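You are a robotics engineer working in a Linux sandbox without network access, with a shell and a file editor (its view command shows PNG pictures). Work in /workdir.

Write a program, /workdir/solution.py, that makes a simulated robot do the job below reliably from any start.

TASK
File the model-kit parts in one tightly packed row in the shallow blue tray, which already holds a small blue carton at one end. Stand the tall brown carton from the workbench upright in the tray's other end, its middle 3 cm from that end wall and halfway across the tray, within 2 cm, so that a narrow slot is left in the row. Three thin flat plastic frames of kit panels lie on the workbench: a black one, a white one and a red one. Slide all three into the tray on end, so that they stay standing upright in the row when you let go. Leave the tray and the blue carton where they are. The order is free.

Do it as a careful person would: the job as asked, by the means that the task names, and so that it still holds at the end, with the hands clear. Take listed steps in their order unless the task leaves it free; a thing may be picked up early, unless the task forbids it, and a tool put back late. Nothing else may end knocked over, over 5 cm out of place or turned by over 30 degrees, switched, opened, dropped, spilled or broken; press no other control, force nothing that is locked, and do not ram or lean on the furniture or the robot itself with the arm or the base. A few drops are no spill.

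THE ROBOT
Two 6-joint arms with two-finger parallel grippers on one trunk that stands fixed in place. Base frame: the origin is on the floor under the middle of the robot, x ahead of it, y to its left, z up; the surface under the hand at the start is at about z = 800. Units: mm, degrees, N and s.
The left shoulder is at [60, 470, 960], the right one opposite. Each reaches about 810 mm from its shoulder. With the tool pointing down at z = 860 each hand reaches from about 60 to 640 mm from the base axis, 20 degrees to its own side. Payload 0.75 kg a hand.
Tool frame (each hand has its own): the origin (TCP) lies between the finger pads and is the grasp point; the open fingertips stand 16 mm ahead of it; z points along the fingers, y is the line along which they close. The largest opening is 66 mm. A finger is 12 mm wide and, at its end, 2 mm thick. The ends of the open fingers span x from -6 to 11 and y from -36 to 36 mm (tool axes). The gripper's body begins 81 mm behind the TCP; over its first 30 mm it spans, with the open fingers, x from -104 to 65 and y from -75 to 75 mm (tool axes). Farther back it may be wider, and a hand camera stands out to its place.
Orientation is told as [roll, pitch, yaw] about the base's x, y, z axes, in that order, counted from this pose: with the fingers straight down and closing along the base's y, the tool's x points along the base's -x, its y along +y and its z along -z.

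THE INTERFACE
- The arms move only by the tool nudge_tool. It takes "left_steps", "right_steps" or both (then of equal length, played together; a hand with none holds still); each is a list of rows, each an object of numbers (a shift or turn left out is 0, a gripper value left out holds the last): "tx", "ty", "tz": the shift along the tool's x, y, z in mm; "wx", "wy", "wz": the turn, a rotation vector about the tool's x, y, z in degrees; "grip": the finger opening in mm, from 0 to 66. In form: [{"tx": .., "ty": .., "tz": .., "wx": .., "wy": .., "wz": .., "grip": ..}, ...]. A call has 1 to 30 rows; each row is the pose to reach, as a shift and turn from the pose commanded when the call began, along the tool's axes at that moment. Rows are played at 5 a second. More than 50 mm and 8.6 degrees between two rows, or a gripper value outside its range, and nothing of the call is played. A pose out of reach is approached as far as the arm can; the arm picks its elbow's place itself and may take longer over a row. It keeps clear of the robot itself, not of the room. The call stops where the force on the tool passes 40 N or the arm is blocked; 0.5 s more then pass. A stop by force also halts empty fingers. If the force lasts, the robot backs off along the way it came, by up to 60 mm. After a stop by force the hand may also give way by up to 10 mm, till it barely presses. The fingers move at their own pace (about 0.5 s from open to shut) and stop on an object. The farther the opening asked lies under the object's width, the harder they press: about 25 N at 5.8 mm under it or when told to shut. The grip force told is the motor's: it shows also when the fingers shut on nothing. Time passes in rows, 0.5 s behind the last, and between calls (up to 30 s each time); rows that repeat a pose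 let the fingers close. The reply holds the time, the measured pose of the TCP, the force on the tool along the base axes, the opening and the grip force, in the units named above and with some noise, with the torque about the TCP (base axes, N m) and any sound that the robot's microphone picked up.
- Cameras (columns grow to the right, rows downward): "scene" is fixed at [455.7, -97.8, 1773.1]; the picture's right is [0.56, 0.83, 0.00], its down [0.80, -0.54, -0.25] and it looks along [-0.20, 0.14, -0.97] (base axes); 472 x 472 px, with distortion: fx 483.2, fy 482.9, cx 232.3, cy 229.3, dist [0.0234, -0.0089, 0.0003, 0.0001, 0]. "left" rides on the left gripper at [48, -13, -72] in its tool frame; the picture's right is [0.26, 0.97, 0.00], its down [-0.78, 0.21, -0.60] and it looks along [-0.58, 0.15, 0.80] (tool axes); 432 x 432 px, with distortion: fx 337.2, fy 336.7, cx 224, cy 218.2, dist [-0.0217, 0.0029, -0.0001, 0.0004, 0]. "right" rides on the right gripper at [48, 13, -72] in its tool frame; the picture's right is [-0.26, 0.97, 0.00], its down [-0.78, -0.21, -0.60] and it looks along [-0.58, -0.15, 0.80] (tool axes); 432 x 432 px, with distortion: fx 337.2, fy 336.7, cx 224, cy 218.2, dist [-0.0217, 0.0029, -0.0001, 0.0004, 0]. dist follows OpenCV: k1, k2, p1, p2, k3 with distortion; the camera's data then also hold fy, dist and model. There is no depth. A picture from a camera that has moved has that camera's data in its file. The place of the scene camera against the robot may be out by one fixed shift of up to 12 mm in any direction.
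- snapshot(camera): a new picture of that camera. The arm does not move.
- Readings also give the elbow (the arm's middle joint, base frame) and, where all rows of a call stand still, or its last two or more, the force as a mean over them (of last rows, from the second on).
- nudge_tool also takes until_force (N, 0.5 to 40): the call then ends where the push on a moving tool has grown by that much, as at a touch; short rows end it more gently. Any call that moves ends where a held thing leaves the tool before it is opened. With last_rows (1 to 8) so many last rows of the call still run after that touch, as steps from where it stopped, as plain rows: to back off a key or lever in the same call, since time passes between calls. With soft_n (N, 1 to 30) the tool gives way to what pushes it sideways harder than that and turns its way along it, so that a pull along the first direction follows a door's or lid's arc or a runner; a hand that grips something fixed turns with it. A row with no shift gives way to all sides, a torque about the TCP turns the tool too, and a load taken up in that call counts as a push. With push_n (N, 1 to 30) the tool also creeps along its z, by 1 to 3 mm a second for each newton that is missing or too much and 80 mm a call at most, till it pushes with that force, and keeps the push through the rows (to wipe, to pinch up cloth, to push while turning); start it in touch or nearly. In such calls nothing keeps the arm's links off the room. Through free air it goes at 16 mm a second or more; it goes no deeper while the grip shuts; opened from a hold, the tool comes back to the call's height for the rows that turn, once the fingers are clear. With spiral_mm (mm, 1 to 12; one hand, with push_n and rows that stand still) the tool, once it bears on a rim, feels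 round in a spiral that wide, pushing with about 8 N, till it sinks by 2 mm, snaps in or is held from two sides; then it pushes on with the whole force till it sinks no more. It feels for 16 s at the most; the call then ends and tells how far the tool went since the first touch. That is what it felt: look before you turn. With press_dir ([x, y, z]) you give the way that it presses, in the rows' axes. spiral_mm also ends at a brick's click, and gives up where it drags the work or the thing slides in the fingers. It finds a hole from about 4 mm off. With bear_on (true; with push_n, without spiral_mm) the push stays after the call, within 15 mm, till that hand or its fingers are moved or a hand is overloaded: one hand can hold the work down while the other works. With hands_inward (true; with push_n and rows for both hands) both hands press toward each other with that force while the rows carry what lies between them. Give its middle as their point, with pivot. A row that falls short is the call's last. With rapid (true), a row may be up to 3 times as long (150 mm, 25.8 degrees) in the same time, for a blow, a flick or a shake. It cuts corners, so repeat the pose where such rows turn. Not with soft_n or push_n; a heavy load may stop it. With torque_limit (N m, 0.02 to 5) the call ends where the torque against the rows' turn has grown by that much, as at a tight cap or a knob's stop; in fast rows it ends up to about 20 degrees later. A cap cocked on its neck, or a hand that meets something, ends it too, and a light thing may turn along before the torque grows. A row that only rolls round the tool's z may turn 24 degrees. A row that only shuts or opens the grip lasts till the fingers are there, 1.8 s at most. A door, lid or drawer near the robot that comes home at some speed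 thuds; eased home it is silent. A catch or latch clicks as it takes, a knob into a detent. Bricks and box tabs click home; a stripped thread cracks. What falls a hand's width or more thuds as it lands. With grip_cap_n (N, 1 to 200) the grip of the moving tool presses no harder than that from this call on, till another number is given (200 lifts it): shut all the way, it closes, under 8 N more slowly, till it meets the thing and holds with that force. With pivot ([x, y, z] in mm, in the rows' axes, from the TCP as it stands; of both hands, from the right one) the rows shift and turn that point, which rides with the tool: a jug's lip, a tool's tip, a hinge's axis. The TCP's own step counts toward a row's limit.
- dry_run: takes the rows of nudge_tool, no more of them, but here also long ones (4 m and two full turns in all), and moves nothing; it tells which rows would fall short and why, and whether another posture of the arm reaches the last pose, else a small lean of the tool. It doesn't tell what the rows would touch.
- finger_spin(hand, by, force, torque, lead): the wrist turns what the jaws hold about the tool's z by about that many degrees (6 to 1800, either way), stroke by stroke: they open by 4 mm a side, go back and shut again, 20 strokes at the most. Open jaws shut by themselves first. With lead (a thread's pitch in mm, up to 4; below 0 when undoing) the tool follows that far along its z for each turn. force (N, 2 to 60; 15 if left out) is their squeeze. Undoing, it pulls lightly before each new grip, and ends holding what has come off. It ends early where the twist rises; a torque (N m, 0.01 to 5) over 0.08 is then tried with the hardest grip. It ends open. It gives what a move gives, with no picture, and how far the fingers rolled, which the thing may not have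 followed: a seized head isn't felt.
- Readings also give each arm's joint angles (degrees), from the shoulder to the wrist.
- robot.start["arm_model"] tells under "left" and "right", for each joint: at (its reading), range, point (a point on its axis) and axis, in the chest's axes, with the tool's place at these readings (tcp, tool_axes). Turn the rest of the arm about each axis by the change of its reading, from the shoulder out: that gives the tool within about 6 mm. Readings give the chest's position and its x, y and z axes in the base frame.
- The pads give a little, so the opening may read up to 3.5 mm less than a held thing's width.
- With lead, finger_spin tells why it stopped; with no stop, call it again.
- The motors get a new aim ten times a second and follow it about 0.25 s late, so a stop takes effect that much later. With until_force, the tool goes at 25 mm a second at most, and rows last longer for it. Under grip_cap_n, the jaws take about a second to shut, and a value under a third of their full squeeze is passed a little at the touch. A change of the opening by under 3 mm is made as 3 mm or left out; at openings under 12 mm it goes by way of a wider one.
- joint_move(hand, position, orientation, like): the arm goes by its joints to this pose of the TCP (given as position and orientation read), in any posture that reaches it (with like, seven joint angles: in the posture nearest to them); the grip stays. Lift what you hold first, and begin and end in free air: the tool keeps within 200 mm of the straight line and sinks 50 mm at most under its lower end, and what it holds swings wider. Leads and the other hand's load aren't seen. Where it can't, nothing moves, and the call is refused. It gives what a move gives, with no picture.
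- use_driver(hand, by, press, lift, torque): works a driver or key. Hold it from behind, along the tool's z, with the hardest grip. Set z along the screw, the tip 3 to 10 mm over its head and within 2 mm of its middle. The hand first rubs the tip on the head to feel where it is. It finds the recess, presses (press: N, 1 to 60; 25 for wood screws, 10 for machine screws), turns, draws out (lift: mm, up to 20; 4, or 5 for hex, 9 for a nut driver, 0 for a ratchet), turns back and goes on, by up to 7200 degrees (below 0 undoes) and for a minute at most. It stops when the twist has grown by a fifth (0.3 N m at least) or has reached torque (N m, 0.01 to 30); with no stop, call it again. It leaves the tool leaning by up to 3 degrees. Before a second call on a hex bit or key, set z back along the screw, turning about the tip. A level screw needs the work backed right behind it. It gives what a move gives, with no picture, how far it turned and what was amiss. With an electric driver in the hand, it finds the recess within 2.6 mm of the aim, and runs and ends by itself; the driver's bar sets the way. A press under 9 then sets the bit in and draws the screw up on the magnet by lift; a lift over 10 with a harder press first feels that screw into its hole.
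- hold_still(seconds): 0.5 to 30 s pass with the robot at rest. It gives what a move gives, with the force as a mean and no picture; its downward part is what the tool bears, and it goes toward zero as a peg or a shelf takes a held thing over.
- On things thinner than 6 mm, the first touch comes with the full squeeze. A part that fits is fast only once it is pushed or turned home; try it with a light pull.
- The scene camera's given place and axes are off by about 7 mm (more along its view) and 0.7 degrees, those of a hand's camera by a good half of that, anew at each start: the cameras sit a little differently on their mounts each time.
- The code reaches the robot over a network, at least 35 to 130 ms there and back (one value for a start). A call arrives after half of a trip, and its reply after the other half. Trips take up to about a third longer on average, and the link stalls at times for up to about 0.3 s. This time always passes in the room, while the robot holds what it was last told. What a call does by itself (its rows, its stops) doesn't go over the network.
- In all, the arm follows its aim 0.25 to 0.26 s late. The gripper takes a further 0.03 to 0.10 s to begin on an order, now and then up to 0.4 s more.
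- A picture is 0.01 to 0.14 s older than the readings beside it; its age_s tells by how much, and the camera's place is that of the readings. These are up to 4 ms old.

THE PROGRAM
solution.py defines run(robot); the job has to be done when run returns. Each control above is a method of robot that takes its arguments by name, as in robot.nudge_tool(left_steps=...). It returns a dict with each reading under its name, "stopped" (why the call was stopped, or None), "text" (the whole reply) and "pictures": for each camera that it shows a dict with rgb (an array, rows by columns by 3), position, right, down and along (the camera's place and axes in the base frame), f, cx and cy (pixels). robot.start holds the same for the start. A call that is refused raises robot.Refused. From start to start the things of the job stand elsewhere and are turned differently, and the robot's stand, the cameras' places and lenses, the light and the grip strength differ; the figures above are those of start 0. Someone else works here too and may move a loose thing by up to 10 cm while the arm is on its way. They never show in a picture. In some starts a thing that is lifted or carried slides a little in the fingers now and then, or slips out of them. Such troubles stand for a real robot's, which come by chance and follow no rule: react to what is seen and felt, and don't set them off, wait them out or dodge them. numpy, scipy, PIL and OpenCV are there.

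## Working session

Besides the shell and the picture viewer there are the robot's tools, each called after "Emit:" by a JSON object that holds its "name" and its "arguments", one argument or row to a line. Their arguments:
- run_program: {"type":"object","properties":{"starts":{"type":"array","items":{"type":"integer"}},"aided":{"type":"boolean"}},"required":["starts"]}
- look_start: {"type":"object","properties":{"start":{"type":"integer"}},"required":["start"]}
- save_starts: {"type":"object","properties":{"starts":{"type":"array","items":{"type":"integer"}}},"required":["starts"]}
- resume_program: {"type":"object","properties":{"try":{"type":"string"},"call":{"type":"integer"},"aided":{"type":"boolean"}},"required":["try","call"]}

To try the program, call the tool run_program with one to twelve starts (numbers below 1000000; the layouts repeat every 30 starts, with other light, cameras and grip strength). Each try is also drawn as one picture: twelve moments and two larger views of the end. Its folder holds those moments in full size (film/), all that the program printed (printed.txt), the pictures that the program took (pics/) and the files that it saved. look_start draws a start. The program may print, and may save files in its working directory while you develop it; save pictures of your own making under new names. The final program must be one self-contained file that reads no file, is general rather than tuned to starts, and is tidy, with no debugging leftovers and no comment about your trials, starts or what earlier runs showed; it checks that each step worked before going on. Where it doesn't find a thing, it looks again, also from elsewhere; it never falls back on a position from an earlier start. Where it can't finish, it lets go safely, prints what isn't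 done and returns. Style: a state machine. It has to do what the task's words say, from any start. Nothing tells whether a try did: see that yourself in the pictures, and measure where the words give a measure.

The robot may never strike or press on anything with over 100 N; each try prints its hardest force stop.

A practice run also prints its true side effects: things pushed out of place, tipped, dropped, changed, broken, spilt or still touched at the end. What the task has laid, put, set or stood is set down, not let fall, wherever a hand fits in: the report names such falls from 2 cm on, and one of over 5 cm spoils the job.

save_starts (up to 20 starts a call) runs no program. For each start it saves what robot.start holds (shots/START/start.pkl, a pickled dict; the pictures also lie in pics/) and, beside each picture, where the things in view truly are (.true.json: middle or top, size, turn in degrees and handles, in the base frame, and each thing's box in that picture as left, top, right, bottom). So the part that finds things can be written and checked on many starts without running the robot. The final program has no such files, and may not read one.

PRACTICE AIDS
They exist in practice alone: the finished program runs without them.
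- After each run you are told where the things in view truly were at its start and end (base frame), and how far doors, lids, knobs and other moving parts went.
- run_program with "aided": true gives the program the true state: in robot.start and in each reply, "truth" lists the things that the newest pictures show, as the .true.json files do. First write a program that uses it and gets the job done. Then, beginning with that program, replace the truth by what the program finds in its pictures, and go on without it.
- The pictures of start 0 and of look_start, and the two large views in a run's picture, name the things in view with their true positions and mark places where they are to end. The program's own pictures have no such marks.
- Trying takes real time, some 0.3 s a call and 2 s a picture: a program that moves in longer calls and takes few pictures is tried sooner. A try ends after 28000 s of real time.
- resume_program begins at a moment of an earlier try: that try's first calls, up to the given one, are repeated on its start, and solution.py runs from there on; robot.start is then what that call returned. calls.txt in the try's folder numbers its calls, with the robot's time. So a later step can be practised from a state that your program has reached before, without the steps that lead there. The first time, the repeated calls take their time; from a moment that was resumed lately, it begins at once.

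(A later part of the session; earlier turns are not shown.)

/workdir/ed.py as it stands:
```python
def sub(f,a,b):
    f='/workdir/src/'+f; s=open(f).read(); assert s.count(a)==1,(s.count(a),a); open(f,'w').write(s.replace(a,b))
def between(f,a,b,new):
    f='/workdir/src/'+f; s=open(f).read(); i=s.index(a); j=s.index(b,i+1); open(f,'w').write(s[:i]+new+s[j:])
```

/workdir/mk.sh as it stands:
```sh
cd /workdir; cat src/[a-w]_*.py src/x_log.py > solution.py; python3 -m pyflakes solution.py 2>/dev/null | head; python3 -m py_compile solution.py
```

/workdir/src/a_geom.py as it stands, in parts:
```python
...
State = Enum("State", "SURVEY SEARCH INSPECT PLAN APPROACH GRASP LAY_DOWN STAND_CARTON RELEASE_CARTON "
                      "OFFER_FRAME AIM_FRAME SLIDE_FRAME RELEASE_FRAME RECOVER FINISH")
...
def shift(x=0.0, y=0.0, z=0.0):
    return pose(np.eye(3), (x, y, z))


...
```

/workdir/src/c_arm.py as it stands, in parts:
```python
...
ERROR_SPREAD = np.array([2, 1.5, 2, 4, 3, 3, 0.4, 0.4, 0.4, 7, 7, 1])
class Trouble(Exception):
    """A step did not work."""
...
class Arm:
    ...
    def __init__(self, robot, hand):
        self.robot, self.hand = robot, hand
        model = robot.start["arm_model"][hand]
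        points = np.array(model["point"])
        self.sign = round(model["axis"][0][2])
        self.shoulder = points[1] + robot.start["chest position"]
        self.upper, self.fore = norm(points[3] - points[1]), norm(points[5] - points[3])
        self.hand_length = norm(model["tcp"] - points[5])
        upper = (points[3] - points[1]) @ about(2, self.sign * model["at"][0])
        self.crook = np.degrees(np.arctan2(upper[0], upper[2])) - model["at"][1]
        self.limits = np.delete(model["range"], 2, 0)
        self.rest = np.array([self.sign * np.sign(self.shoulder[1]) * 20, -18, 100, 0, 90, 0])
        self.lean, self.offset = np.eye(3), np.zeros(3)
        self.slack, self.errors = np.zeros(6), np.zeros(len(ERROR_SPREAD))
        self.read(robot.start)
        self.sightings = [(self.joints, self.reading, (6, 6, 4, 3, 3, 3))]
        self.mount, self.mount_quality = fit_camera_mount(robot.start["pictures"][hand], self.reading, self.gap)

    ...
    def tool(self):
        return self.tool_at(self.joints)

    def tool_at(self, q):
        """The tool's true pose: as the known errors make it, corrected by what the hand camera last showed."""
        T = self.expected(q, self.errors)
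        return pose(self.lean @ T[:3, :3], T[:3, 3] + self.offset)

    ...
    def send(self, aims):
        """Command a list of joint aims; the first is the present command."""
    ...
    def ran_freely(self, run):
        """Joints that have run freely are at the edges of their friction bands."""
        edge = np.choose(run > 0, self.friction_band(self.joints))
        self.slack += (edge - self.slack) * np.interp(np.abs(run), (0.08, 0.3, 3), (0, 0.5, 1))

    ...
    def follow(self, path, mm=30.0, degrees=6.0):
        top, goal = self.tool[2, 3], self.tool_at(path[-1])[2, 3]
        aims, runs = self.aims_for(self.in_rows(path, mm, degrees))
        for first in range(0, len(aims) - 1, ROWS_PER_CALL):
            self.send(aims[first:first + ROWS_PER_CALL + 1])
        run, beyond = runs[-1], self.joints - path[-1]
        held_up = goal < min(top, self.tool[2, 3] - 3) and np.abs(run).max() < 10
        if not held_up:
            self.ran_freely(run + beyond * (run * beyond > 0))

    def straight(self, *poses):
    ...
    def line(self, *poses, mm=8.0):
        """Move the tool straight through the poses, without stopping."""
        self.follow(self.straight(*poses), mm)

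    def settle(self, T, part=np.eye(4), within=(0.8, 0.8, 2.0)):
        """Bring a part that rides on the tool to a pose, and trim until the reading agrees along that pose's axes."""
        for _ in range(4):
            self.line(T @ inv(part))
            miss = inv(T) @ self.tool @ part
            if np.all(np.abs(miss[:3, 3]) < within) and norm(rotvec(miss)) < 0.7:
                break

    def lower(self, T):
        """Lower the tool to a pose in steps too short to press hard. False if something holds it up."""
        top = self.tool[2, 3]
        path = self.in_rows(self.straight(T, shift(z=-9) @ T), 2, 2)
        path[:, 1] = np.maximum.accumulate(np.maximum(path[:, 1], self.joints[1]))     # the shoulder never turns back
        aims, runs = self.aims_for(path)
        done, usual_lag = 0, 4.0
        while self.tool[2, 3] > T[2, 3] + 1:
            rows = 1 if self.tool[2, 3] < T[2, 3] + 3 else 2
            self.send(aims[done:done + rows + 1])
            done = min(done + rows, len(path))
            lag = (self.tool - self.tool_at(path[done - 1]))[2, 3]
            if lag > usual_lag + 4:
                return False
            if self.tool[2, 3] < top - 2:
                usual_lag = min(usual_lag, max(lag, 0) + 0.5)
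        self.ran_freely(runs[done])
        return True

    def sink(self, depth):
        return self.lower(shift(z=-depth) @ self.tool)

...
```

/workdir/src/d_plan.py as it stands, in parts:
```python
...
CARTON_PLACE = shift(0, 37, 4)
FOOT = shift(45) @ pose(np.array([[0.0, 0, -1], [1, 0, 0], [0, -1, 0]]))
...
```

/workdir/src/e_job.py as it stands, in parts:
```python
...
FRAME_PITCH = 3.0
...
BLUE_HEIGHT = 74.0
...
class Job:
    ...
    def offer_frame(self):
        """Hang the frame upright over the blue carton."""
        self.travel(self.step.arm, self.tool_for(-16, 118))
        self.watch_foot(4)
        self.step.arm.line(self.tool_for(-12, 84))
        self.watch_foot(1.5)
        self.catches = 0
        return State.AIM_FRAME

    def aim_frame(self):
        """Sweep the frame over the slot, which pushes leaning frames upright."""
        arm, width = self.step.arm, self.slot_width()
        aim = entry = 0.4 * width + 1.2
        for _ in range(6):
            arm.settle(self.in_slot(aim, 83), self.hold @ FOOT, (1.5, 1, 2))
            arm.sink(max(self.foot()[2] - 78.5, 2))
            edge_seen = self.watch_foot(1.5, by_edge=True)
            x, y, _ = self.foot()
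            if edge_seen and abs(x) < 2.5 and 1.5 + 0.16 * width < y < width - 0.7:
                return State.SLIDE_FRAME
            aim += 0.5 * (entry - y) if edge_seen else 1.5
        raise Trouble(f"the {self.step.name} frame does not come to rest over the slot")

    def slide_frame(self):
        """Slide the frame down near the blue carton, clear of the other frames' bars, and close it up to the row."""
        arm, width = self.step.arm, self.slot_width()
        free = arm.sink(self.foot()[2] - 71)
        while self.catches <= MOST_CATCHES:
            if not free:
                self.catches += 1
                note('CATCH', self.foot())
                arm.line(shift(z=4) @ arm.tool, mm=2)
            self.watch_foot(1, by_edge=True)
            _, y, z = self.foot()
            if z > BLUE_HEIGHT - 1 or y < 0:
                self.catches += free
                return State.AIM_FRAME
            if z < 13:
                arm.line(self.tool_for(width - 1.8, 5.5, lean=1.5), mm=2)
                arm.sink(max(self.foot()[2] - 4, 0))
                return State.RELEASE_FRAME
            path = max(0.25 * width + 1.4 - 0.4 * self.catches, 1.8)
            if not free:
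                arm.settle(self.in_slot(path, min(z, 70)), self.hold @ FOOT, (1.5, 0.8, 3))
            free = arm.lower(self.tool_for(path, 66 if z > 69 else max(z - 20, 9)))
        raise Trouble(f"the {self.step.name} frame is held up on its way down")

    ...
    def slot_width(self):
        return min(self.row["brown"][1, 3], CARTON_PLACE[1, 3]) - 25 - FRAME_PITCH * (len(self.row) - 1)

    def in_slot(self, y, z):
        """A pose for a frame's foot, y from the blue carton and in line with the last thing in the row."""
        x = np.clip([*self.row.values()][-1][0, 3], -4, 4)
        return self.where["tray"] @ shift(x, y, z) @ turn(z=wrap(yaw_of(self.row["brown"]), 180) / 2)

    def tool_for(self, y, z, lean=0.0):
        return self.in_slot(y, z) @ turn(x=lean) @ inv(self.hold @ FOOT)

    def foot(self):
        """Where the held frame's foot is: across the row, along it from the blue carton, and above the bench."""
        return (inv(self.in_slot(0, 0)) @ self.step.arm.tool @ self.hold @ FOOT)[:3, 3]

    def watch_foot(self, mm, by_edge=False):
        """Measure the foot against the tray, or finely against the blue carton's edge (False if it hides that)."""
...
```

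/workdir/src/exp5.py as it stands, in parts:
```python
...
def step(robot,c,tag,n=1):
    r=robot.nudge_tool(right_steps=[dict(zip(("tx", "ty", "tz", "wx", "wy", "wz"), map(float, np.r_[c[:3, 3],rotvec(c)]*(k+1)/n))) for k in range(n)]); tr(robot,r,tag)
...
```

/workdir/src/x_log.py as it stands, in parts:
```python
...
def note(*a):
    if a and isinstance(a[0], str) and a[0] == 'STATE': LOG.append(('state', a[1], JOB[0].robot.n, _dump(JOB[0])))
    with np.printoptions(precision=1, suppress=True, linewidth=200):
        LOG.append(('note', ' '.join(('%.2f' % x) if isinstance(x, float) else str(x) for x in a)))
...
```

```bash
cd /workdir && cat > /tmp/e.py <<'E'
from ed import *
sub('c_arm.py','''        self.slack, self.errors = np.zeros(6), np.zeros(len(ERROR_SPREAD))
''','''        self.slack, self.errors = np.zeros(6), np.zeros(len(ERROR_SPREAD))
        self.drag = []      # upward forces read while sinking freely in the present posture
''')
sub('c_arm.py','''        held_up = goal < min(top, self.tool[2, 3] - 3) and np.abs(run).max() < 10
        if not held_up:
            self.ran_freely(run + beyond * (run * beyond > 0))
''','''        if np.abs(run).max() > 10:
            self.drag.clear()
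        elif goal < min(top, self.tool[2, 3] - 3):      # held up on the way down
            return
        self.ran_freely(run + beyond * (run * beyond > 0))
''')
between('c_arm.py','''        while self.tool[2, 3] > T[2, 3] + 1:''','''        self.ran_freely(runs[done])''','''        while (height := self.tool[2, 3]) > T[2, 3] + 1:
            rows = 1 if height < T[2, 3] + 3 else 2
            self.send(aims[done:done + rows + 1])
            done = min(done + rows, len(path))
            lag = (self.tool - self.tool_at(path[done - 1]))[2, 3]
            stuck = self.tool[2, 3] > height - 1.5
            pressing = len(self.drag) > 2 and self.force[2] > 1.1 + 1.25 * max(np.median(self.drag), 4)
            if lag > usual_lag + 4 or stuck and pressing:
                return False
            if not stuck:
                self.drag.append(self.force[2])
            if self.tool[2, 3] < top - 2:
                usual_lag = min(usual_lag, max(lag, 0) + 0.5)
''')
between('e_job.py','''        aim = entry = 0.4''','''        raise Trouble(f"the {self.step.name} frame does not come''','''        entry, overshoot, free = 0.4 * width + 0.8, 0.5, False
        for _ in range(7):
            if not free:
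                arm.settle(self.in_slot(-6, 82), self.hold @ FOOT, (3, 3, 2))
            aim = entry - overshoot
            arm.settle(self.in_slot(aim, 82.5), self.hold @ FOOT, (1.5, 1, 2))
            free = arm.sink(max(self.foot()[2] - 78.5, 2))
            if not free:
                arm.line(self.tool_for(-6, self.foot()[2] + 3))
                continue
            edge_seen = self.watch_foot(1.5, by_edge=True)
            x, y, _ = self.foot()
            if edge_seen and abs(x) < 2.5 and 1.3 + 0.16 * width < y < width - 1.6:
                return State.SLIDE_FRAME
            overshoot = (overshoot + y - aim) / 2 if edge_seen else overshoot - 1.5
''')
sub('e_job.py','if z > BLUE_HEIGHT - 1 or y < 0:','if z > BLUE_HEIGHT - (1 if y > 0 else 12):')
sub('e_job.py','''            if not free:
                arm.settle(self.in_slot(path''','''            if not free or y > width - 2:
                arm.settle(self.in_slot(path''')
sub('e_job.py','66 if z > 69 else','66.5 if z > 69.5 else')
E
PYTHONPATH=. python3 /tmp/e.py && sh mk.sh && python3 --version
```

```text
Python 3.13.15
```

```bash
cd /workdir && cat > /tmp/e.py <<'E'
from ed import *
between('e_job.py','''        entry, overshoot, free =''','''            edge_seen = self.watch_foot(1.5, by_edge=True)''','''        entry, overshoot = 0.4 * width + 0.8, 0.5
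        for _ in range(7):
            aim = entry - overshoot
            arm.settle(self.in_slot(aim, 82.5), self.hold @ FOOT, (1.5, 1, 2))
            if not arm.sink(max(self.foot()[2] - 78.5, 2)):
                note('CATCH', self.foot())
                arm.line(shift(z=3) @ arm.tool, self.tool_for(-6, 83), mm=4)
                self.watch_foot(1.5)
                continue
''')
sub('e_job.py','''        self.watch_foot(1.5)
        self.catches = 0
''','''        self.watch_foot(1.5)
        self.step.arm.settle(self.in_slot(-6, 82.5), self.hold @ FOOT, (3, 3, 2))
        self.catches = 0
''')
sub('e_job.py','''        return min(self.row["brown"][1, 3], CARTON_PLACE[1, 3]) - 25 - FRAME_PITCH * (len(self.row) - 1)
''','''        empty = min(self.row["brown"][1, 3], CARTON_PLACE[1, 3]) - 25
        return max(empty - FRAME_PITCH * (len(self.row) - 1), 5.2)
''')
E
PYTHONPATH=. python3 /tmp/e.py && sh mk.sh && sed -n '/def offer_frame/,/def release_frame/p' src/e_job.py
```

```text
    def offer_frame(self):
        """Hang the frame upright over the blue carton."""
        self.travel(self.step.arm, self.tool_for(-16, 118))
        self.watch_foot(4)
        self.step.arm.line(self.tool_for(-12, 84))
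        self.watch_foot(1.5)
        self.step.arm.settle(self.in_slot(-6, 82.5), self.hold @ FOOT, (3, 3, 2))
        self.catches = 0
        return State.AIM_FRAME

    def aim_frame(self):
        """Sweep the frame over the slot, which pushes leaning frames upright."""
        arm, width = self.step.arm, self.slot_width()
        entry, overshoot = 0.4 * width + 0.8, 0.5
        for _ in range(7):
            aim = entry - overshoot
            arm.settle(self.in_slot(aim, 82.5), self.hold @ FOOT, (1.5, 1, 2))
            if not arm.sink(max(self.foot()[2] - 78.5, 2)):
                note('CATCH', self.foot())
                arm.line(shift(z=3) @ arm.tool, self.tool_for(-6, 83), mm=4)
                self.watch_foot(1.5)
                continue
            edge_seen = self.watch_foot(1.5, by_edge=True)
            x, y, _ = self.foot()
            if edge_seen and abs(x) < 2.5 and 1.3 + 0.16 * width < y < width - 1.6:
                return State.SLIDE_FRAME
            overshoot = (overshoot + y - aim) / 2 if edge_seen else overshoot - 1.5
        raise Trouble(f"the {self.step.name} frame does not come to rest over the slot")

    def slide_frame(self):
        """Slide the frame down near the blue carton, clear of the other frames' bars, and close it up to the row."""
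        arm, width = self.step.arm, self.slot_width()
        free = arm.sink(self.foot()[2] - 71)
        while self.catches <= MOST_CATCHES:
            if not free:
                self.catches += 1
                note('CATCH', self.foot())
                arm.line(shift(z=4) @ arm.tool, mm=2)
            self.watch_foot(1, by_edge=True)
            _, y, z = self.foot()
            if z > BLUE_HEIGHT - (1 if y > 0 else 12):
                self.catches += free
                return State.AIM_FRAME
            if z < 13:
                arm.line(self.tool_for(width - 1.8, 5.5, lean=1.5), mm=2)
                arm.sink(max(self.foot()[2] - 4, 0))
                return State.RELEASE_FRAME
            path = max(0.25 * width + 1.4 - 0.4 * self.catches, 1.8)
            if not free or y > width - 2:
                arm.settle(self.in_slot(path, min(z, 70)), self.hold @ FOOT, (1.5, 0.8, 3))
            free = arm.lower(self.tool_for(path, 66.5 if z > 69.5 else max(z - 20, 9)))
        raise Trouble(f"the {self.step.name} frame is held up on its way down")

    def release_frame(self):
```

Emit:
{"name": "run_program", "arguments": {
  "starts": [42,46,52,53,54,55,56,57,58,59],
  "aided": true
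}}

```text
start 42: the program ran to its end; ended at 456 s after 360 calls; force stops 0; side effects: none; picture: runs/020_start42/film.png
truly, at the start (base frame, mm): box of model ballast middle [410.0, 184.0, 845.0], turned 0.0 degrees; parts tray top [450.0, -50.0, 804.0], turned -90.0 degrees; sprue of kit panels middle [452.0, -194.0, 801.0], turned -110.0 degrees; helping-hands stand middle [700.0, 36.0, 851.0], turned -92.0 degrees; sprue of kit panels middle [300.0, 85.0, 801.0], turned 37.0 degrees; sprue of kit panels middle [445.0, 305.0, 801.0], turned -121.0 degrees; box of model diodes middle [450.0, -80.0, 839.0], turned -90.0 degrees; parts tray middle [450.0, -50.0, 812.0], turned -90.0 degrees; magnifier middle [619.0, 34.0, 856.0], turned to -0.2 degrees (shut -5.0, open 95.0); small craft mat middle [604.0, -122.0, 803.0], turned -90.0 degrees; magnifier wing nut middle [675.0, 30.0, 886.0], turned to 0.0 degrees (shut -180.0, open 90.0); notched model roof middle [620.0, 300.0, 810.0], turned -84.0 degrees
truly, at the end (base frame, mm): box of model ballast middle [451.0, -13.0, 849.0], turned 0.0 degrees; sprue of kit panels middle [452.0, -40.0, 849.0], turned 0.0 degrees; helping-hands stand middle [700.0, 36.0, 851.0], turned -92.0 degrees; sprue of kit panels middle [457.0, -43.0, 849.0], turned 180.0 degrees; sprue of kit panels middle [455.0, -47.0, 849.0], turned 179.0 degrees; model wall panel middle [460.0, -750.0, 801.0], turned -90.0 degrees; sponge middle [340.0, -830.0, 816.0]; model entrance steps middle [580.0, 460.0, 806.0], turned -86.0 degrees
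truly, parts that move: magnifier turns from -5 (shut) to 95 (open) degrees: -0.2 at the start, -0.2 to -0.2 on the way, -0.2 at the end; magnifier wing nut turns from -180 (shut) to 90 (open) degrees: 0 at the start, 0 to 0 on the way, 0 at the end; spare clamp pin turns from -50 (shut) to 50 (open) degrees: -0 at the start, -0 to -0 on the way, -0 at the end; spare-clamp wing nut turns from -180 (shut) to 90 (open) degrees: -0 at the start, -0 to -0 on the way, -0 at the end; stand cross bar turns from -60 (shut) to 60 (open) degrees: -0 at the start, -0 to -0 on the way, -0 at the end; bar wing nut turns from -180 (shut) to 90 (open) degrees: -0 at the start, -0 to -0 on the way, -0 at the end; clip wing nut turns from -180 (shut) to 90 (open) degrees: 0 at the start, 0 to 0 on the way, 0 at the end; clip arm turns from -60 (shut) to 60 (open) degrees: -0 at the start, -0 to -0 on the way, -0 at the end
The row is complete.

start 46: the program ran to its end; ended at 565 s after 401 calls; force stops 0; side effects: none; picture: runs/020_start46/film.png
truly, at the start (base frame, mm): box of model ballast middle [414.0, 134.0, 845.0], turned 0.0 degrees; parts tray top [450.0, -50.0, 804.0], turned -90.0 degrees; sprue of kit panels middle [335.0, -78.0, 801.0], turned 115.0 degrees; helping-hands stand middle [700.0, 36.0, 851.0], turned -92.0 degrees; sprue of kit panels middle [310.0, 213.0, 801.0], turned -77.0 degrees; sprue of kit panels middle [383.0, 316.0, 801.0], turned -127.0 degrees; box of model diodes middle [450.0, -80.0, 839.0], turned -90.0 degrees; parts tray middle [450.0, -50.0, 812.0], turned -90.0 degrees; notched model roof middle [620.0, 300.0, 810.0], turned -84.0 degrees; magnifier middle [619.0, 34.0, 856.0], turned to -0.2 degrees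 (shut -5.0, open 95.0); small craft mat middle [604.0, -122.0, 803.0], turned -90.0 degrees; spare clamp pin middle [679.0, 119.0, 851.0], turned to -0.0 degrees (shut -50.0, open 50.0); spare-clamp wing nut middle [689.0, 119.0, 863.0], turned to -0.0 degrees (shut -180.0, open 90.0); model entrance steps middle [580.0, 460.0, 806.0], turned -86.0 degrees; magnifier wing nut middle [675.0, 30.0, 886.0], turned to 0.0 degrees (shut -180.0, open 90.0); stand cross bar middle [700.0, 47.0, 876.0], turned to -0.0 degrees (shut -60.0, open 60.0)
truly, at the end (base frame, mm): box of model ballast middle [450.0, -12.0, 849.0], turned 0.0 degrees; sprue of kit panels middle [449.0, -38.0, 849.0], turned 0.0 degrees; helping-hands stand middle [700.0, 36.0, 851.0], turned -92.0 degrees; sprue of kit panels middle [449.0, -41.0, 849.0], turned 179.0 degrees; sprue of kit panels middle [448.0, -46.0, 849.0], turned 180.0 degrees; model wall panel middle [460.0, -750.0, 801.0], turned -90.0 degrees; sponge middle [340.0, -830.0, 816.0]; model entrance steps middle [580.0, 460.0, 806.0], turned -86.0 degrees
truly, parts that move: magnifier turns from -5 (shut) to 95 (open) degrees: -0.2 at the start, -0.2 to -0.2 on the way, -0.2 at the end; spare clamp pin turns from -50 (shut) to 50 (open) degrees: -0 at the start, -0 to -0 on the way, -0 at the end; spare-clamp wing nut turns from -180 (shut) to 90 (open) degrees: -0 at the start, -0 to -0 on the way, -0 at the end; magnifier wing nut turns from -180 (shut) to 90 (open) degrees: 0 at the start, 0 to 0 on the way, 0 at the end; stand cross bar turns from -60 (shut) to 60 (open) degrees: -0 at the start, -0 to -0 on the way, -0 at the end; bar wing nut turns from -180 (shut) to 90 (open) degrees: -0 at the start, -0 to -0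 on the way, -0 at the end; clip wing nut turns from -180 (shut) to 90 (open) degrees: 0 at the start, 0 to 0 on the way, 0 at the end; clip arm turns from -60 (shut) to 60 (open) degrees: -0 at the start, -0 to -0 on the way, -0 at the end
INSPECT: the left camera does not show the tray where it seemed to be
APPROACH: the left camera does not show the white one where it was
OFFER_FRAME: stopped in row 11 (right hand): the held thing left the tool
The row is complete.

start 52: the program ran to its end; ended at 639 s after 461 calls; force stops 0; side effects: none; picture: runs/020_start52/film.png
truly, at the start (base frame, mm): box of model ballast middle [418.0, 92.0, 845.0], turned 0.0 degrees; parts tray top [400.0, -50.0, 804.0], turned -90.0 degrees; sprue of kit panels middle [310.0, -232.0, 801.0], turned 149.0 degrees; helping-hands stand middle [650.0, 36.0, 851.0], turned -91.0 degrees; sprue of kit panels middle [283.0, 22.0, 801.0], turned 28.0 degrees; sprue of kit panels middle [261.0, 197.0, 801.0], turned -37.0 degrees; box of model diodes middle [400.0, -80.0, 839.0], turned -90.0 degrees; parts tray middle [400.0, -50.0, 812.0], turned -90.0 degrees; small craft mat middle [554.0, -122.0, 803.0], turned -90.0 degrees; magnifier middle [569.0, 35.0, 856.0], turned to -0.2 degrees (shut -5.0, open 95.0); clip wing nut middle [647.0, -13.0, 895.0], turned to 0.0 degrees (shut -180.0, open 90.0); clip arm middle [664.0, -24.0, 921.0], turned to -0.0 degrees (shut -60.0, open 60.0); magnifier wing nut middle [625.0, 31.0, 886.0], turned to 0.0 degrees (shut -180.0, open 90.0); wired light strip middle [676.0, -32.0, 947.0], turned -97.0 degrees; yellow strip lead middle [665.0, -151.0, 881.0]; crocodile clip middle [674.0, -26.0, 927.0], turned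 to -0.1 degrees (shut 0.0, open 26.0)
truly, at the end (base frame, mm): box of model ballast middle [404.0, -13.0, 849.0], turned 0.0 degrees; parts tray top [400.0, -50.0, 804.0], turned -90.0 degrees; sprue of kit panels middle [405.0, -40.0, 849.0], turned -180.0 degrees; helping-hands stand middle [650.0, 36.0, 851.0], turned -91.0 degrees; sprue of kit panels middle [403.0, -47.0, 849.0], turned 0.0 degrees; sprue of kit panels middle [404.0, -43.0, 849.0], turned -180.0 degrees; model wall panel middle [410.0, -750.0, 801.0], turned -90.0 degrees; sponge middle [290.0, -830.0, 816.0]; wire spool middle [609.0, -729.0, 815.0], turned 60.0 degrees
truly, parts that move: magnifier turns from -5 (shut) to 95 (open) degrees: -0.2 at the start, -0.2 to -0.2 on the way, -0.2 at the end; clip wing nut turns from -180 (shut) to 90 (open) degrees: 0 at the start, 0 to 0 on the way, 0 at the end; clip arm turns from -60 (shut) to 60 (open) degrees: -0 at the start, -0 to -0 on the way, -0 at the end; magnifier wing nut turns from -180 (shut) to 90 (open) degrees: 0 at the start, 0 to 0 on the way, 0 at the end; crocodile clip turns from 0 (shut) to 26 (open) degrees: -0.1 at the start, -0.1 to -0.1 on the way, -0.1 at the end; spare clamp pin turns from -50 (shut) to 50 (open) degrees: -0 at the start, -0 to -0 on the way, -0 at the end; spare-clamp wing nut turns from -180 (shut) to 90 (open) degrees: -0 at the start, -0 to -0 on the way, -0 at the end; stand cross bar turns from -60 (shut) to 60 (open) degrees: -0 at the start, -0 to -0 on the way, -0 at the end
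OFFER_FRAME: stopped in row 16 (right hand): the held thing left the tool
OFFER_FRAME: stopped in row 6 (right hand): the held thing left the tool
The row is complete.

start 53: the program ran to its end; ended at 502 s after 365 calls; force stops 0; side effects: none; picture: runs/020_start53/film.png
truly, at the start (base frame, mm): box of model ballast middle [403.0, 198.0, 845.0], turned 0.0 degrees; parts tray top [400.0, -100.0, 804.0], turned -90.0 degrees; sprue of kit panels middle [376.0, -288.0, 801.0], turned -25.0 degrees; helping-hands stand middle [650.0, -14.0, 851.0], turned -92.0 degrees; sprue of kit panels middle [265.0, 72.0, 801.0], turned 104.0 degrees; sprue of kit panels middle [269.0, 237.0, 801.0], turned 94.0 degrees; box of model diodes middle [400.0, -130.0, 839.0], turned -90.0 degrees; parts tray middle [400.0, -100.0, 812.0], turned -90.0 degrees; small craft mat middle [554.0, -172.0, 803.0], turned -90.0 degrees; magnifier middle [569.0, -16.0, 856.0], turned to -0.2 degrees (shut -5.0, open 95.0); yellow strip lead middle [664.0, -201.0, 881.0]; notched model roof middle [570.0, 250.0, 810.0], turned -84.0 degrees; clip arm middle [664.0, -74.0, 921.0], turned to -0.0 degrees (shut -60.0, open 60.0); wired light strip middle [676.0, -82.0, 947.0], turned -97.0 degrees; spare clamp pin middle [629.0, 69.0, 851.0], turned to -0.0 degrees (shut -50.0, open 50.0); crocodile clip middle [674.0, -77.0, 927.0], turned to -0.1 degrees (shut 0.0, open 26.0)
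truly, at the end (base frame, mm): box of model ballast middle [402.0, -61.0, 849.0], turned 0.0 degrees; sprue of kit panels middle [403.0, -88.0, 849.0], turned 180.0 degrees; helping-hands stand middle [650.0, -14.0, 851.0], turned -92.0 degrees; sprue of kit panels middle [401.0, -91.0, 849.0], turned 0.0 degrees; sprue of kit panels middle [402.0, -96.0, 849.0], turned 0.0 degrees; model wall panel middle [410.0, -800.0, 801.0], turned -90.0 degrees; model entrance steps middle [530.0, 410.0, 806.0], turned -86.0 degrees; sponge middle [290.0, -880.0, 816.0]; soldering iron cord middle [651.0, 630.0, 805.0]
truly, parts that move: magnifier turns from -5 (shut) to 95 (open) degrees: -0.2 at the start, -0.2 to -0.2 on the way, -0.2 at the end; clip arm turns from -60 (shut) to 60 (open) degrees: -0 at the start, -0 to -0 on the way, -0 at the end; spare clamp pin turns from -50 (shut) to 50 (open) degrees: -0 at the start, -0 to -0 on the way, -0 at the end; crocodile clip turns from 0 (shut) to 26 (open) degrees: -0.1 at the start, -0.1 to -0.1 on the way, -0.1 at the end; magnifier wing nut turns from -180 (shut) to 90 (open) degrees: 0 at the start, 0 to 0 on the way, 0 at the end; spare-clamp wing nut turns from -180 (shut) to 90 (open) degrees: -0 at the start, -0 to -0 on the way, -0 at the end; stand cross bar turns from -60 (shut) to 60 (open) degrees: -0 at the start, -0 to -0 on the way, -0 at the end; bar wing nut turns from -180 (shut) to 90 (open) degrees: -0 at the start, -0 to -0 on the way, -0 at the end
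The row is complete.

start 54: the program ran to its end; ended at 764 s after 572 calls; force stops 0; side effects: none; picture: runs/020_start54/film.png
truly, at the start (base frame, mm): box of model ballast middle [295.0, 248.0, 845.0], turned 0.0 degrees; parts tray top [400.0, 0.0, 804.0], turned -90.0 degrees; sprue of kit panels middle [307.0, -164.0, 801.0], turned -80.0 degrees; helping-hands stand middle [650.0, 86.0, 851.0], turned -92.0 degrees; sprue of kit panels middle [380.0, 111.0, 801.0], turned 90.0 degrees; sprue of kit panels middle [385.0, 289.0, 801.0], turned 93.0 degrees; box of model diodes middle [400.0, -30.0, 839.0], turned -90.0 degrees; parts tray middle [400.0, 0.0, 812.0], turned -90.0 degrees; notched model roof middle [570.0, 350.0, 810.0], turned -84.0 degrees; small craft mat middle [554.0, -72.0, 803.0], turned -90.0 degrees; magnifier middle [569.0, 84.0, 856.0], turned to -0.2 degrees (shut -5.0, open 95.0); model entrance steps middle [530.0, 510.0, 806.0], turned -86.0 degrees; magnifier wing nut middle [626.0, 80.0, 886.0], turned to 0.0 degrees (shut -180.0, open 90.0); clip wing nut middle [647.0, 37.0, 895.0], turned to 0.0 degrees (shut -180.0, open 90.0); clip arm middle [664.0, 26.0, 921.0], turned to -0.0 degrees (shut -60.0, open 60.0); green circuit board middle [625.0, 452.0, 801.0], turned -98.0 degrees
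truly, at the end (base frame, mm): box of model ballast middle [404.0, 40.0, 849.0], turned 1.0 degrees; sprue of kit panels middle [402.0, 12.0, 849.0], turned -179.0 degrees; helping-hands stand middle [650.0, 86.0, 851.0], turned -92.0 degrees; sprue of kit panels middle [399.0, 6.0, 849.0], turned 1.0 degrees; sprue of kit panels middle [399.0, 9.0, 849.0], turned 1.0 degrees; model wall panel middle [410.0, -700.0, 801.0], turned -90.0 degrees; sponge middle [290.0, -780.0, 816.0]; model entrance steps middle [530.0, 510.0, 806.0], turned -86.0 degrees; wire spool middle [609.0, -679.0, 815.0], turned 60.0 degrees; model platform panel middle [410.0, -860.0, 801.0], turned -90.0 degrees; art brush middle [500.0, -820.0, 805.0], turned -92.0 degrees; soldering iron middle [702.0, 535.0, 842.0], turned -90.0 degrees; green circuit board middle [625.0, 452.0, 801.0], turned -98.0 degrees; art brush middle [530.0, -820.0, 805.0], turned -87.0 degrees
truly, parts that move: magnifier turns from -5 (shut) to 95 (open) degrees: -0.2 at the start, -0.2 to -0.2 on the way, -0.2 at the end; magnifier wing nut turns from -180 (shut) to 90 (open) degrees: 0 at the start, 0 to 0 on the way, 0 at the end; clip wing nut turns from -180 (shut) to 90 (open) degrees: 0 at the start, 0 to 0 on the way, 0 at the end; clip arm turns from -60 (shut) to 60 (open) degrees: -0 at the start, -0 to -0 on the way, -0 at the end; crocodile clip turns from 0 (shut) to 26 (open) degrees: -0.1 at the start, -0.1 to -0.1 on the way, -0.1 at the end; pliers handle turns from 0 (shut) to 50 (open) degrees: 34 at the start, 34 to 34 on the way, 34 at the end; stand cross bar turns from -60 (shut) to 60 (open) degrees: -0 at the start, -0 to -0 on the way, -0 at the end; bar wing nut turns from -180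 (shut) to 90 (open) degrees: -0 at the start, -0 to -0 on the way, -0 at the end
STAND_CARTON: the brown carton is held up on the tray's rim
STAND_CARTON: the brown carton is held up on the tray's rim
STAND_CARTON: the brown carton is held up on the tray's rim
STAND_CARTON: the brown carton is held up on the tray's rim
The row is complete.

start 55: the program ran to its end; ended at 499 s after 371 calls; force stops 0; side effects: none; picture: runs/020_start55/film.png
truly, at the start (base frame, mm): box of model ballast middle [455.0, 171.0, 845.0], turned 0.0 degrees; parts tray top [400.0, 0.0, 804.0], turned -90.0 degrees; sprue of kit panels middle [309.0, -236.0, 801.0], turned -167.0 degrees; helping-hands stand middle [650.0, 86.0, 851.0], turned -91.0 degrees; sprue of kit panels middle [276.0, 278.0, 801.0], turned 2.0 degrees; sprue of kit panels middle [404.0, 293.0, 801.0], turned -61.0 degrees; box of model diodes middle [400.0, -30.0, 839.0], turned -90.0 degrees; parts tray middle [400.0, 0.0, 812.0], turned -90.0 degrees; magnifier middle [569.0, 85.0, 856.0], turned to -0.2 degrees (shut -5.0, open 95.0); magnifier wing nut middle [625.0, 81.0, 886.0], turned to 0.0 degrees (shut -180.0, open 90.0); spare clamp pin middle [629.0, 169.0, 851.0], turned to -0.0 degrees (shut -50.0, open 50.0); spare-clamp wing nut middle [639.0, 169.0, 863.0], turned to -0.0 degrees (shut -180.0, open 90.0); small craft mat middle [554.0, -72.0, 803.0], turned -90.0 degrees; notched model roof middle [570.0, 350.0, 810.0], turned -84.0 degrees; stand cross bar middle [650.0, 97.0, 876.0], turned to -0.0 degrees (shut -60.0, open 60.0); bar wing nut middle [663.0, 104.0, 879.0], turned to -0.0 degrees (shut -180.0, open 90.0)
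truly, at the end (base frame, mm): box of model ballast middle [402.0, 38.0, 849.0], turned 0.0 degrees; sprue of kit panels middle [400.0, 12.0, 849.0], turned -180.0 degrees; helping-hands stand middle [650.0, 86.0, 851.0], turned -91.0 degrees; sprue of kit panels middle [399.0, 9.0, 849.0], turned -180.0 degrees; sprue of kit panels middle [398.0, 6.0, 849.0], turned -180.0 degrees; model wall panel middle [410.0, -700.0, 801.0], turned -90.0 degrees; sponge middle [290.0, -780.0, 816.0]; model entrance steps middle [530.0, 510.0, 806.0], turned -86.0 degrees; wire spool middle [530.0, 767.0, 815.0], turned 10.0 degrees; wire spool middle [609.0, -679.0, 815.0], turned 60.0 degrees; model platform panel middle [410.0, -860.0, 801.0], turned -90.0 degrees; art brush middle [500.0, -820.0, 805.0], turned -92.0 degrees; cotton rag middle [353.0, 878.0, 801.0], its own corners [[246.0, 975.0, 801.0], [254.0, 777.0, 801.0], [453.0, 785.0, 801.0], [445.0, 982.0, 801.0]], 100% lying open; green circuit board middle [625.0, 452.0, 801.0], turned -98.0 degrees; notched model roof middle [570.0, 350.0, 810.0], turned -84.0 degrees; art brush middle [530.0, -820.0, 805.0], turned -87.0 degrees
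truly, parts that move: magnifier turns from -5 (shut) to 95 (open) degrees: -0.2 at the start, -0.2 to -0.2 on the way, -0.2 at the end; magnifier wing nut turns from -180 (shut) to 90 (open) degrees: 0 at the start, 0 to 0 on the way, 0 at the end; spare clamp pin turns from -50 (shut) to 50 (open) degrees: -0 at the start, -0 to -0 on the way, -0 at the end; spare-clamp wing nut turns from -180 (shut) to 90 (open) degrees: -0 at the start, -0 to -0 on the way, -0 at the end; stand cross bar turns from -60 (shut) to 60 (open) degrees: -0 at the start, -0 to -0 on the way, -0 at the end; bar wing nut turns from -180 (shut) to 90 (open) degrees: -0 at the start, -0 to -0 on the way, -0 at the end; clip wing nut turns from -180 (shut) to 90 (open) degrees: 0 at the start, 0 to 0 on the way, 0 at the end; clip arm turns from -60 (shut) to 60 (open) degrees: -0 at the start, -0 to -0 on the way, -0 at the end
APPROACH: the right camera does not show the black one where it was
The row is complete.

start 56: the program ran to its end; ended at 596 s after 424 calls; force stops 0; side effects: none; picture: runs/020_start56/film.png
truly, at the start (base frame, mm): box of model ballast middle [394.0, 188.0, 845.0], turned 0.0 degrees; sprue of kit panels middle [263.0, -292.0, 801.0], turned -57.0 degrees; helping-hands stand middle [650.0, 36.0, 851.0], turned -91.0 degrees; sprue of kit panels middle [283.0, 174.0, 801.0], turned -34.0 degrees; sprue of kit panels middle [309.0, 271.0, 801.0], turned -77.0 degrees; box of model diodes middle [400.0, -80.0, 839.0], turned -90.0 degrees; parts tray middle [400.0, -50.0, 812.0], turned -90.0 degrees; magnifier middle [569.0, 35.0, 856.0], turned to -0.2 degrees (shut -5.0, open 95.0); small craft mat middle [554.0, -122.0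, 803.0], turned -90.0 degrees; notched model roof middle [570.0, 300.0, 810.0], turned -84.0 degrees; spare clamp pin middle [629.0, 119.0, 851.0], turned to -0.0 degrees (shut -50.0, open 50.0); spare-clamp wing nut middle [639.0, 119.0, 863.0], turned to -0.0 degrees (shut -180.0, open 90.0); stand cross bar middle [650.0, 47.0, 876.0], turned to -0.0 degrees (shut -60.0, open 60.0); clip wing nut middle [647.0, -13.0, 895.0], turned to 0.0 degrees (shut -180.0, open 90.0); bar wing nut middle [663.0, 54.0, 879.0], turned to -0.0 degrees (shut -180.0, open 90.0); clip arm middle [664.0, -24.0, 921.0], turned to -0.0 degrees (shut -60.0, open 60.0)
truly, at the end (base frame, mm): box of model ballast middle [401.0, -13.0, 849.0], turned 0.0 degrees; sprue of kit panels middle [402.0, -43.0, 849.0], turned -180.0 degrees; helping-hands stand middle [650.0, 36.0, 851.0], turned -91.0 degrees; sprue of kit panels middle [402.0, -39.0, 849.0], turned 180.0 degrees; sprue of kit panels middle [402.0, -47.0, 849.0], turned -180.0 degrees; model wall panel middle [410.0, -750.0, 801.0], turned -90.0 degrees; model entrance steps middle [530.0, 460.0, 806.0], turned -86.0 degrees; sponge middle [290.0, -830.0, 816.0]; wire spool middle [609.0, -729.0, 815.0], turned 60.0 degrees; soldering iron middle [702.0, 485.0, 842.0], turned -90.0 degrees
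truly, parts that move: magnifier turns from -5 (shut) to 95 (open) degrees: -0.2 at the start, -0.2 to -0.2 on the way, -0.2 at the end; spare clamp pin turns from -50 (shut) to 50 (open) degrees: -0 at the start, -0 to -0 on the way, -0 at the end; spare-clamp wing nut turns from -180 (shut) to 90 (open) degrees: -0 at the start, -0 to -0 on the way, -0 at the end; stand cross bar turns from -60 (shut) to 60 (open) degrees: -0 at the start, -0 to -0 on the way, -0 at the end; clip wing nut turns from -180 (shut) to 90 (open) degrees: 0 at the start, 0 to 0 on the way, 0 at the end; bar wing nut turns from -180 (shut) to 90 (open) degrees: -0 at the start, -0 to -0 on the way, -0 at the end; clip arm turns from -60 (shut) to 60 (open) degrees: -0 at the start, -0 to -0 on the way, -0 at the end; crocodile clip turns from 0 (shut) to 26 (open) degrees: -0.1 at the start, -0.1 to -0.1 on the way, -0.1 at the end
GRASP: stopped in row 6 (left hand): the held thing left the tool
OFFER_FRAME: stopped in row 9 (right hand): the held thing left the tool
The row is complete.

start 57: the program ran to its end; ended at 489 s after 374 calls; force stops 0; side effects: none; picture: runs/020_start57/film.png
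truly, at the start (base frame, mm): box of model ballast middle [441.0, 140.0, 845.0], turned 0.0 degrees; parts tray top [450.0, 0.0, 804.0], turned -90.0 degrees; sprue of kit panels middle [373.0, -191.0, 801.0], turned -96.0 degrees; helping-hands stand middle [700.0, 86.0, 851.0], turned -91.0 degrees; sprue of kit panels middle [345.0, 251.0, 801.0], turned -162.0 degrees; sprue of kit panels middle [364.0, 351.0, 801.0], turned -170.0 degrees; box of model diodes middle [450.0, -30.0, 839.0], turned -90.0 degrees; parts tray middle [450.0, 0.0, 812.0], turned -90.0 degrees; magnifier middle [619.0, 85.0, 856.0], turned to -0.2 degrees (shut -5.0, open 95.0); small craft mat middle [604.0, -72.0, 803.0], turned -90.0 degrees; notched model roof middle [620.0, 350.0, 810.0], turned -84.0 degrees; spare clamp pin middle [679.0, 169.0, 851.0], turned to -0.0 degrees (shut -50.0, open 50.0); spare-clamp wing nut middle [689.0, 169.0, 863.0], turned to -0.0 degrees (shut -180.0, open 90.0); magnifier wing nut middle [675.0, 81.0, 886.0], turned to 0.0 degrees (shut -180.0, open 90.0); clip wing nut middle [697.0, 37.0, 895.0], turned to 0.0 degrees (shut -180.0, open 90.0); stand cross bar middle [700.0, 97.0, 876.0], turned to -0.0 degrees (shut -60.0, open 60.0)
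truly, at the end (base frame, mm): box of model ballast middle [452.0, 38.0, 849.0], turned 0.0 degrees; parts tray top [450.0, 1.0, 804.0], turned -90.0 degrees; sprue of kit panels middle [456.0, 11.0, 849.0], turned 180.0 degrees; helping-hands stand middle [700.0, 86.0, 851.0], turned -91.0 degrees; sprue of kit panels middle [451.0, 8.0, 849.0], turned 180.0 degrees; sprue of kit panels middle [453.0, 4.0, 849.0], turned 0.0 degrees; model wall panel middle [460.0, -700.0, 801.0], turned -90.0 degrees; sponge middle [340.0, -780.0, 816.0]; model entrance steps middle [580.0, 510.0, 806.0], turned -86.0 degrees; model platform panel middle [460.0, -860.0, 801.0], turned -90.0 degrees
truly, parts that move: magnifier turns from -5 (shut) to 95 (open) degrees: -0.2 at the start, -0.2 to -0.2 on the way, -0.2 at the end; spare clamp pin turns from -50 (shut) to 50 (open) degrees: -0 at the start, -0 to -0 on the way, -0 at the end; spare-clamp wing nut turns from -180 (shut) to 90 (open) degrees: -0 at the start, -0 to -0 on the way, -0 at the end; magnifier wing nut turns from -180 (shut) to 90 (open) degrees: 0 at the start, 0 to 0 on the way, 0 at the end; clip wing nut turns from -180 (shut) to 90 (open) degrees: 0 at the start, 0 to 0 on the way, 0 at the end; stand cross bar turns from -60 (shut) to 60 (open) degrees: -0 at the start, -0 to -0 on the way, -0 at the end; clip arm turns from -60 (shut) to 60 (open) degrees: -0 at the start, -0 to -0 on the way, -0 at the end; bar wing nut turns from -180 (shut) to 90 (open) degrees: -0 at the start, -0 to -0 on the way, -0 at the end
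The row is complete.

start 58: the program ran to its end; ended at 569 s after 396 calls; force stops 0; side effects: none; picture: runs/020_start58/film.png
truly, at the start (base frame, mm): box of model ballast middle [447.0, 163.0, 845.0], turned 0.0 degrees; parts tray top [400.0, -50.0, 804.0], turned -90.0 degrees; sprue of kit panels middle [302.0, -341.0, 801.0], turned 87.0 degrees; helping-hands stand middle [650.0, 36.0, 851.0], turned -92.0 degrees; sprue of kit panels middle [296.0, 215.0, 801.0], turned -158.0 degrees; sprue of kit panels middle [263.0, 357.0, 801.0], turned -87.0 degrees; box of model diodes middle [400.0, -80.0, 839.0], turned -90.0 degrees; parts tray middle [400.0, -50.0, 812.0], turned -90.0 degrees; magnifier middle [569.0, 34.0, 856.0], turned to -0.2 degrees (shut -5.0, open 95.0); small craft mat middle [554.0, -122.0, 803.0], turned -90.0 degrees; magnifier wing nut middle [625.0, 30.0, 886.0], turned to 0.0 degrees (shut -180.0, open 90.0); clip wing nut middle [647.0, -13.0, 895.0], turned to 0.0 degrees (shut -180.0, open 90.0); clip arm middle [664.0, -24.0, 921.0], turned to -0.0 degrees (shut -60.0, open 60.0); wired light strip middle [676.0, -32.0, 947.0], turned -97.0 degrees; stand cross bar middle [650.0, 47.0, 876.0], turned to -0.0 degrees (shut -60.0, open 60.0); blue strip lead middle [654.0, -88.0, 846.0]
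truly, at the end (base frame, mm): box of model ballast middle [402.0, -12.0, 849.0], turned 0.0 degrees; sprue of kit panels middle [401.0, -39.0, 849.0], turned 0.0 degrees; helping-hands stand middle [650.0, 36.0, 851.0], turned -92.0 degrees; sprue of kit panels middle [403.0, -43.0, 849.0], turned 180.0 degrees; sprue of kit panels middle [403.0, -46.0, 849.0], turned 180.0 degrees; model wall panel middle [410.0, -750.0, 801.0], turned -90.0 degrees; model entrance steps middle [530.0, 460.0, 806.0], turned -86.0 degrees; sponge middle [290.0, -830.0, 816.0]; wire spool middle [608.0, -729.0, 815.0], turned 60.0 degrees
truly, parts that move: magnifier turns from -5 (shut) to 95 (open) degrees: -0.2 at the start, -0.2 to -0.2 on the way, -0.2 at the end; magnifier wing nut turns from -180 (shut) to 90 (open) degrees: 0 at the start, 0 to 0 on the way, 0 at the end; clip wing nut turns from -180 (shut) to 90 (open) degrees: 0 at the start, 0 to 0 on the way, 0 at the end; clip arm turns from -60 (shut) to 60 (open) degrees: -0 at the start, -0 to -0 on the way, -0 at the end; stand cross bar turns from -60 (shut) to 60 (open) degrees: -0 at the start, -0 to -0 on the way, -0 at the end; pliers handle turns from 0 (shut) to 50 (open) degrees: 34 at the start, 34 to 34 on the way, 34 at the end; spare clamp pin turns from -50 (shut) to 50 (open) degrees: -0 at the start, -0 to -0 on the way, -0 at the end; spare-clamp wing nut turns from -180 (shut) to 90 (open) degrees: -0 at the start, -0 to -0 on the way, -0 at the end
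The row is complete.

start 59: the program ran to its end; ended at 584 s after 424 calls; force stops 0; side effects: none; picture: runs/020_start59/film.png
truly, at the start (base frame, mm): box of model ballast middle [363.0, 215.0, 845.0], turned 0.0 degrees; parts tray top [400.0, -50.0, 804.0], turned -90.0 degrees; sprue of kit panels middle [270.0, -93.0, 801.0], turned -27.0 degrees; helping-hands stand middle [650.0, 36.0, 851.0], turned -92.0 degrees; sprue of kit panels middle [254.0, 80.0, 801.0], turned -110.0 degrees; sprue of kit panels middle [291.0, 296.0, 801.0], turned 102.0 degrees; box of model diodes middle [400.0, -80.0, 839.0], turned -90.0 degrees; parts tray middle [400.0, -50.0, 812.0], turned -90.0 degrees; small craft mat middle [554.0, -122.0, 803.0], turned -90.0 degrees; magnifier middle [569.0, 34.0, 856.0], turned to -0.2 degrees (shut -5.0, open 95.0); clip wing nut middle [647.0, -13.0, 895.0], turned to 0.0 degrees (shut -180.0, open 90.0); clip arm middle [664.0, -24.0, 921.0], turned to -0.0 degrees (shut -60.0, open 60.0); wired light strip middle [676.0, -32.0, 947.0], turned -97.0 degrees; crocodile clip middle [674.0, -27.0, 927.0], turned to -0.1 degrees (shut 0.0, open 26.0); blue strip lead middle [654.0, -88.0, 846.0]; yellow strip lead middle [664.0, -151.0, 881.0]
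truly, at the end (base frame, mm): box of model ballast middle [401.0, -13.0, 849.0], turned 0.0 degrees; sprue of kit panels middle [399.0, -40.0, 849.0], turned 180.0 degrees; helping-hands stand middle [650.0, 36.0, 851.0], turned -92.0 degrees; sprue of kit panels middle [400.0, -43.0, 849.0], turned 180.0 degrees; sprue of kit panels middle [401.0, -48.0, 849.0], turned -1.0 degrees; model wall panel middle [410.0, -750.0, 801.0], turned -90.0 degrees; model entrance steps middle [530.0, 460.0, 806.0], turned -86.0 degrees; sponge middle [290.0, -830.0, 816.0]; wire spool middle [608.0, -729.0, 815.0], turned 60.0 degrees
truly, parts that move: magnifier turns from -5 (shut) to 95 (open) degrees: -0.2 at the start, -0.2 to -0.2 on the way, -0.2 at the end; clip wing nut turns from -180 (shut) to 90 (open) degrees: 0 at the start, 0 to 0 on the way, 0 at the end; clip arm turns from -60 (shut) to 60 (open) degrees: -0 at the start, -0 to -0 on the way, -0 at the end; crocodile clip turns from 0 (shut) to 26 (open) degrees: -0.1 at the start, -0.1 to -0.1 on the way, -0.1 at the end; pliers handle turns from 0 (shut) to 50 (open) degrees: 34 at the start, 34 to 34 on the way, 34 at the end; spare-clamp wing nut turns from -180 (shut) to 90 (open) degrees: -0 at the start, -0 to -0 on the way, -0 at the end; stand cross bar turns from -60 (shut) to 60 (open) degrees: -0 at the start, -0 to -0 on the way, -0 at the end; magnifier wing nut turns from -180 (shut) to 90 (open) degrees: 0 at the start, 0 to 0 on the way, 0 at the end
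APPROACH: the left camera does not show the white one where it was
The row is complete.
```

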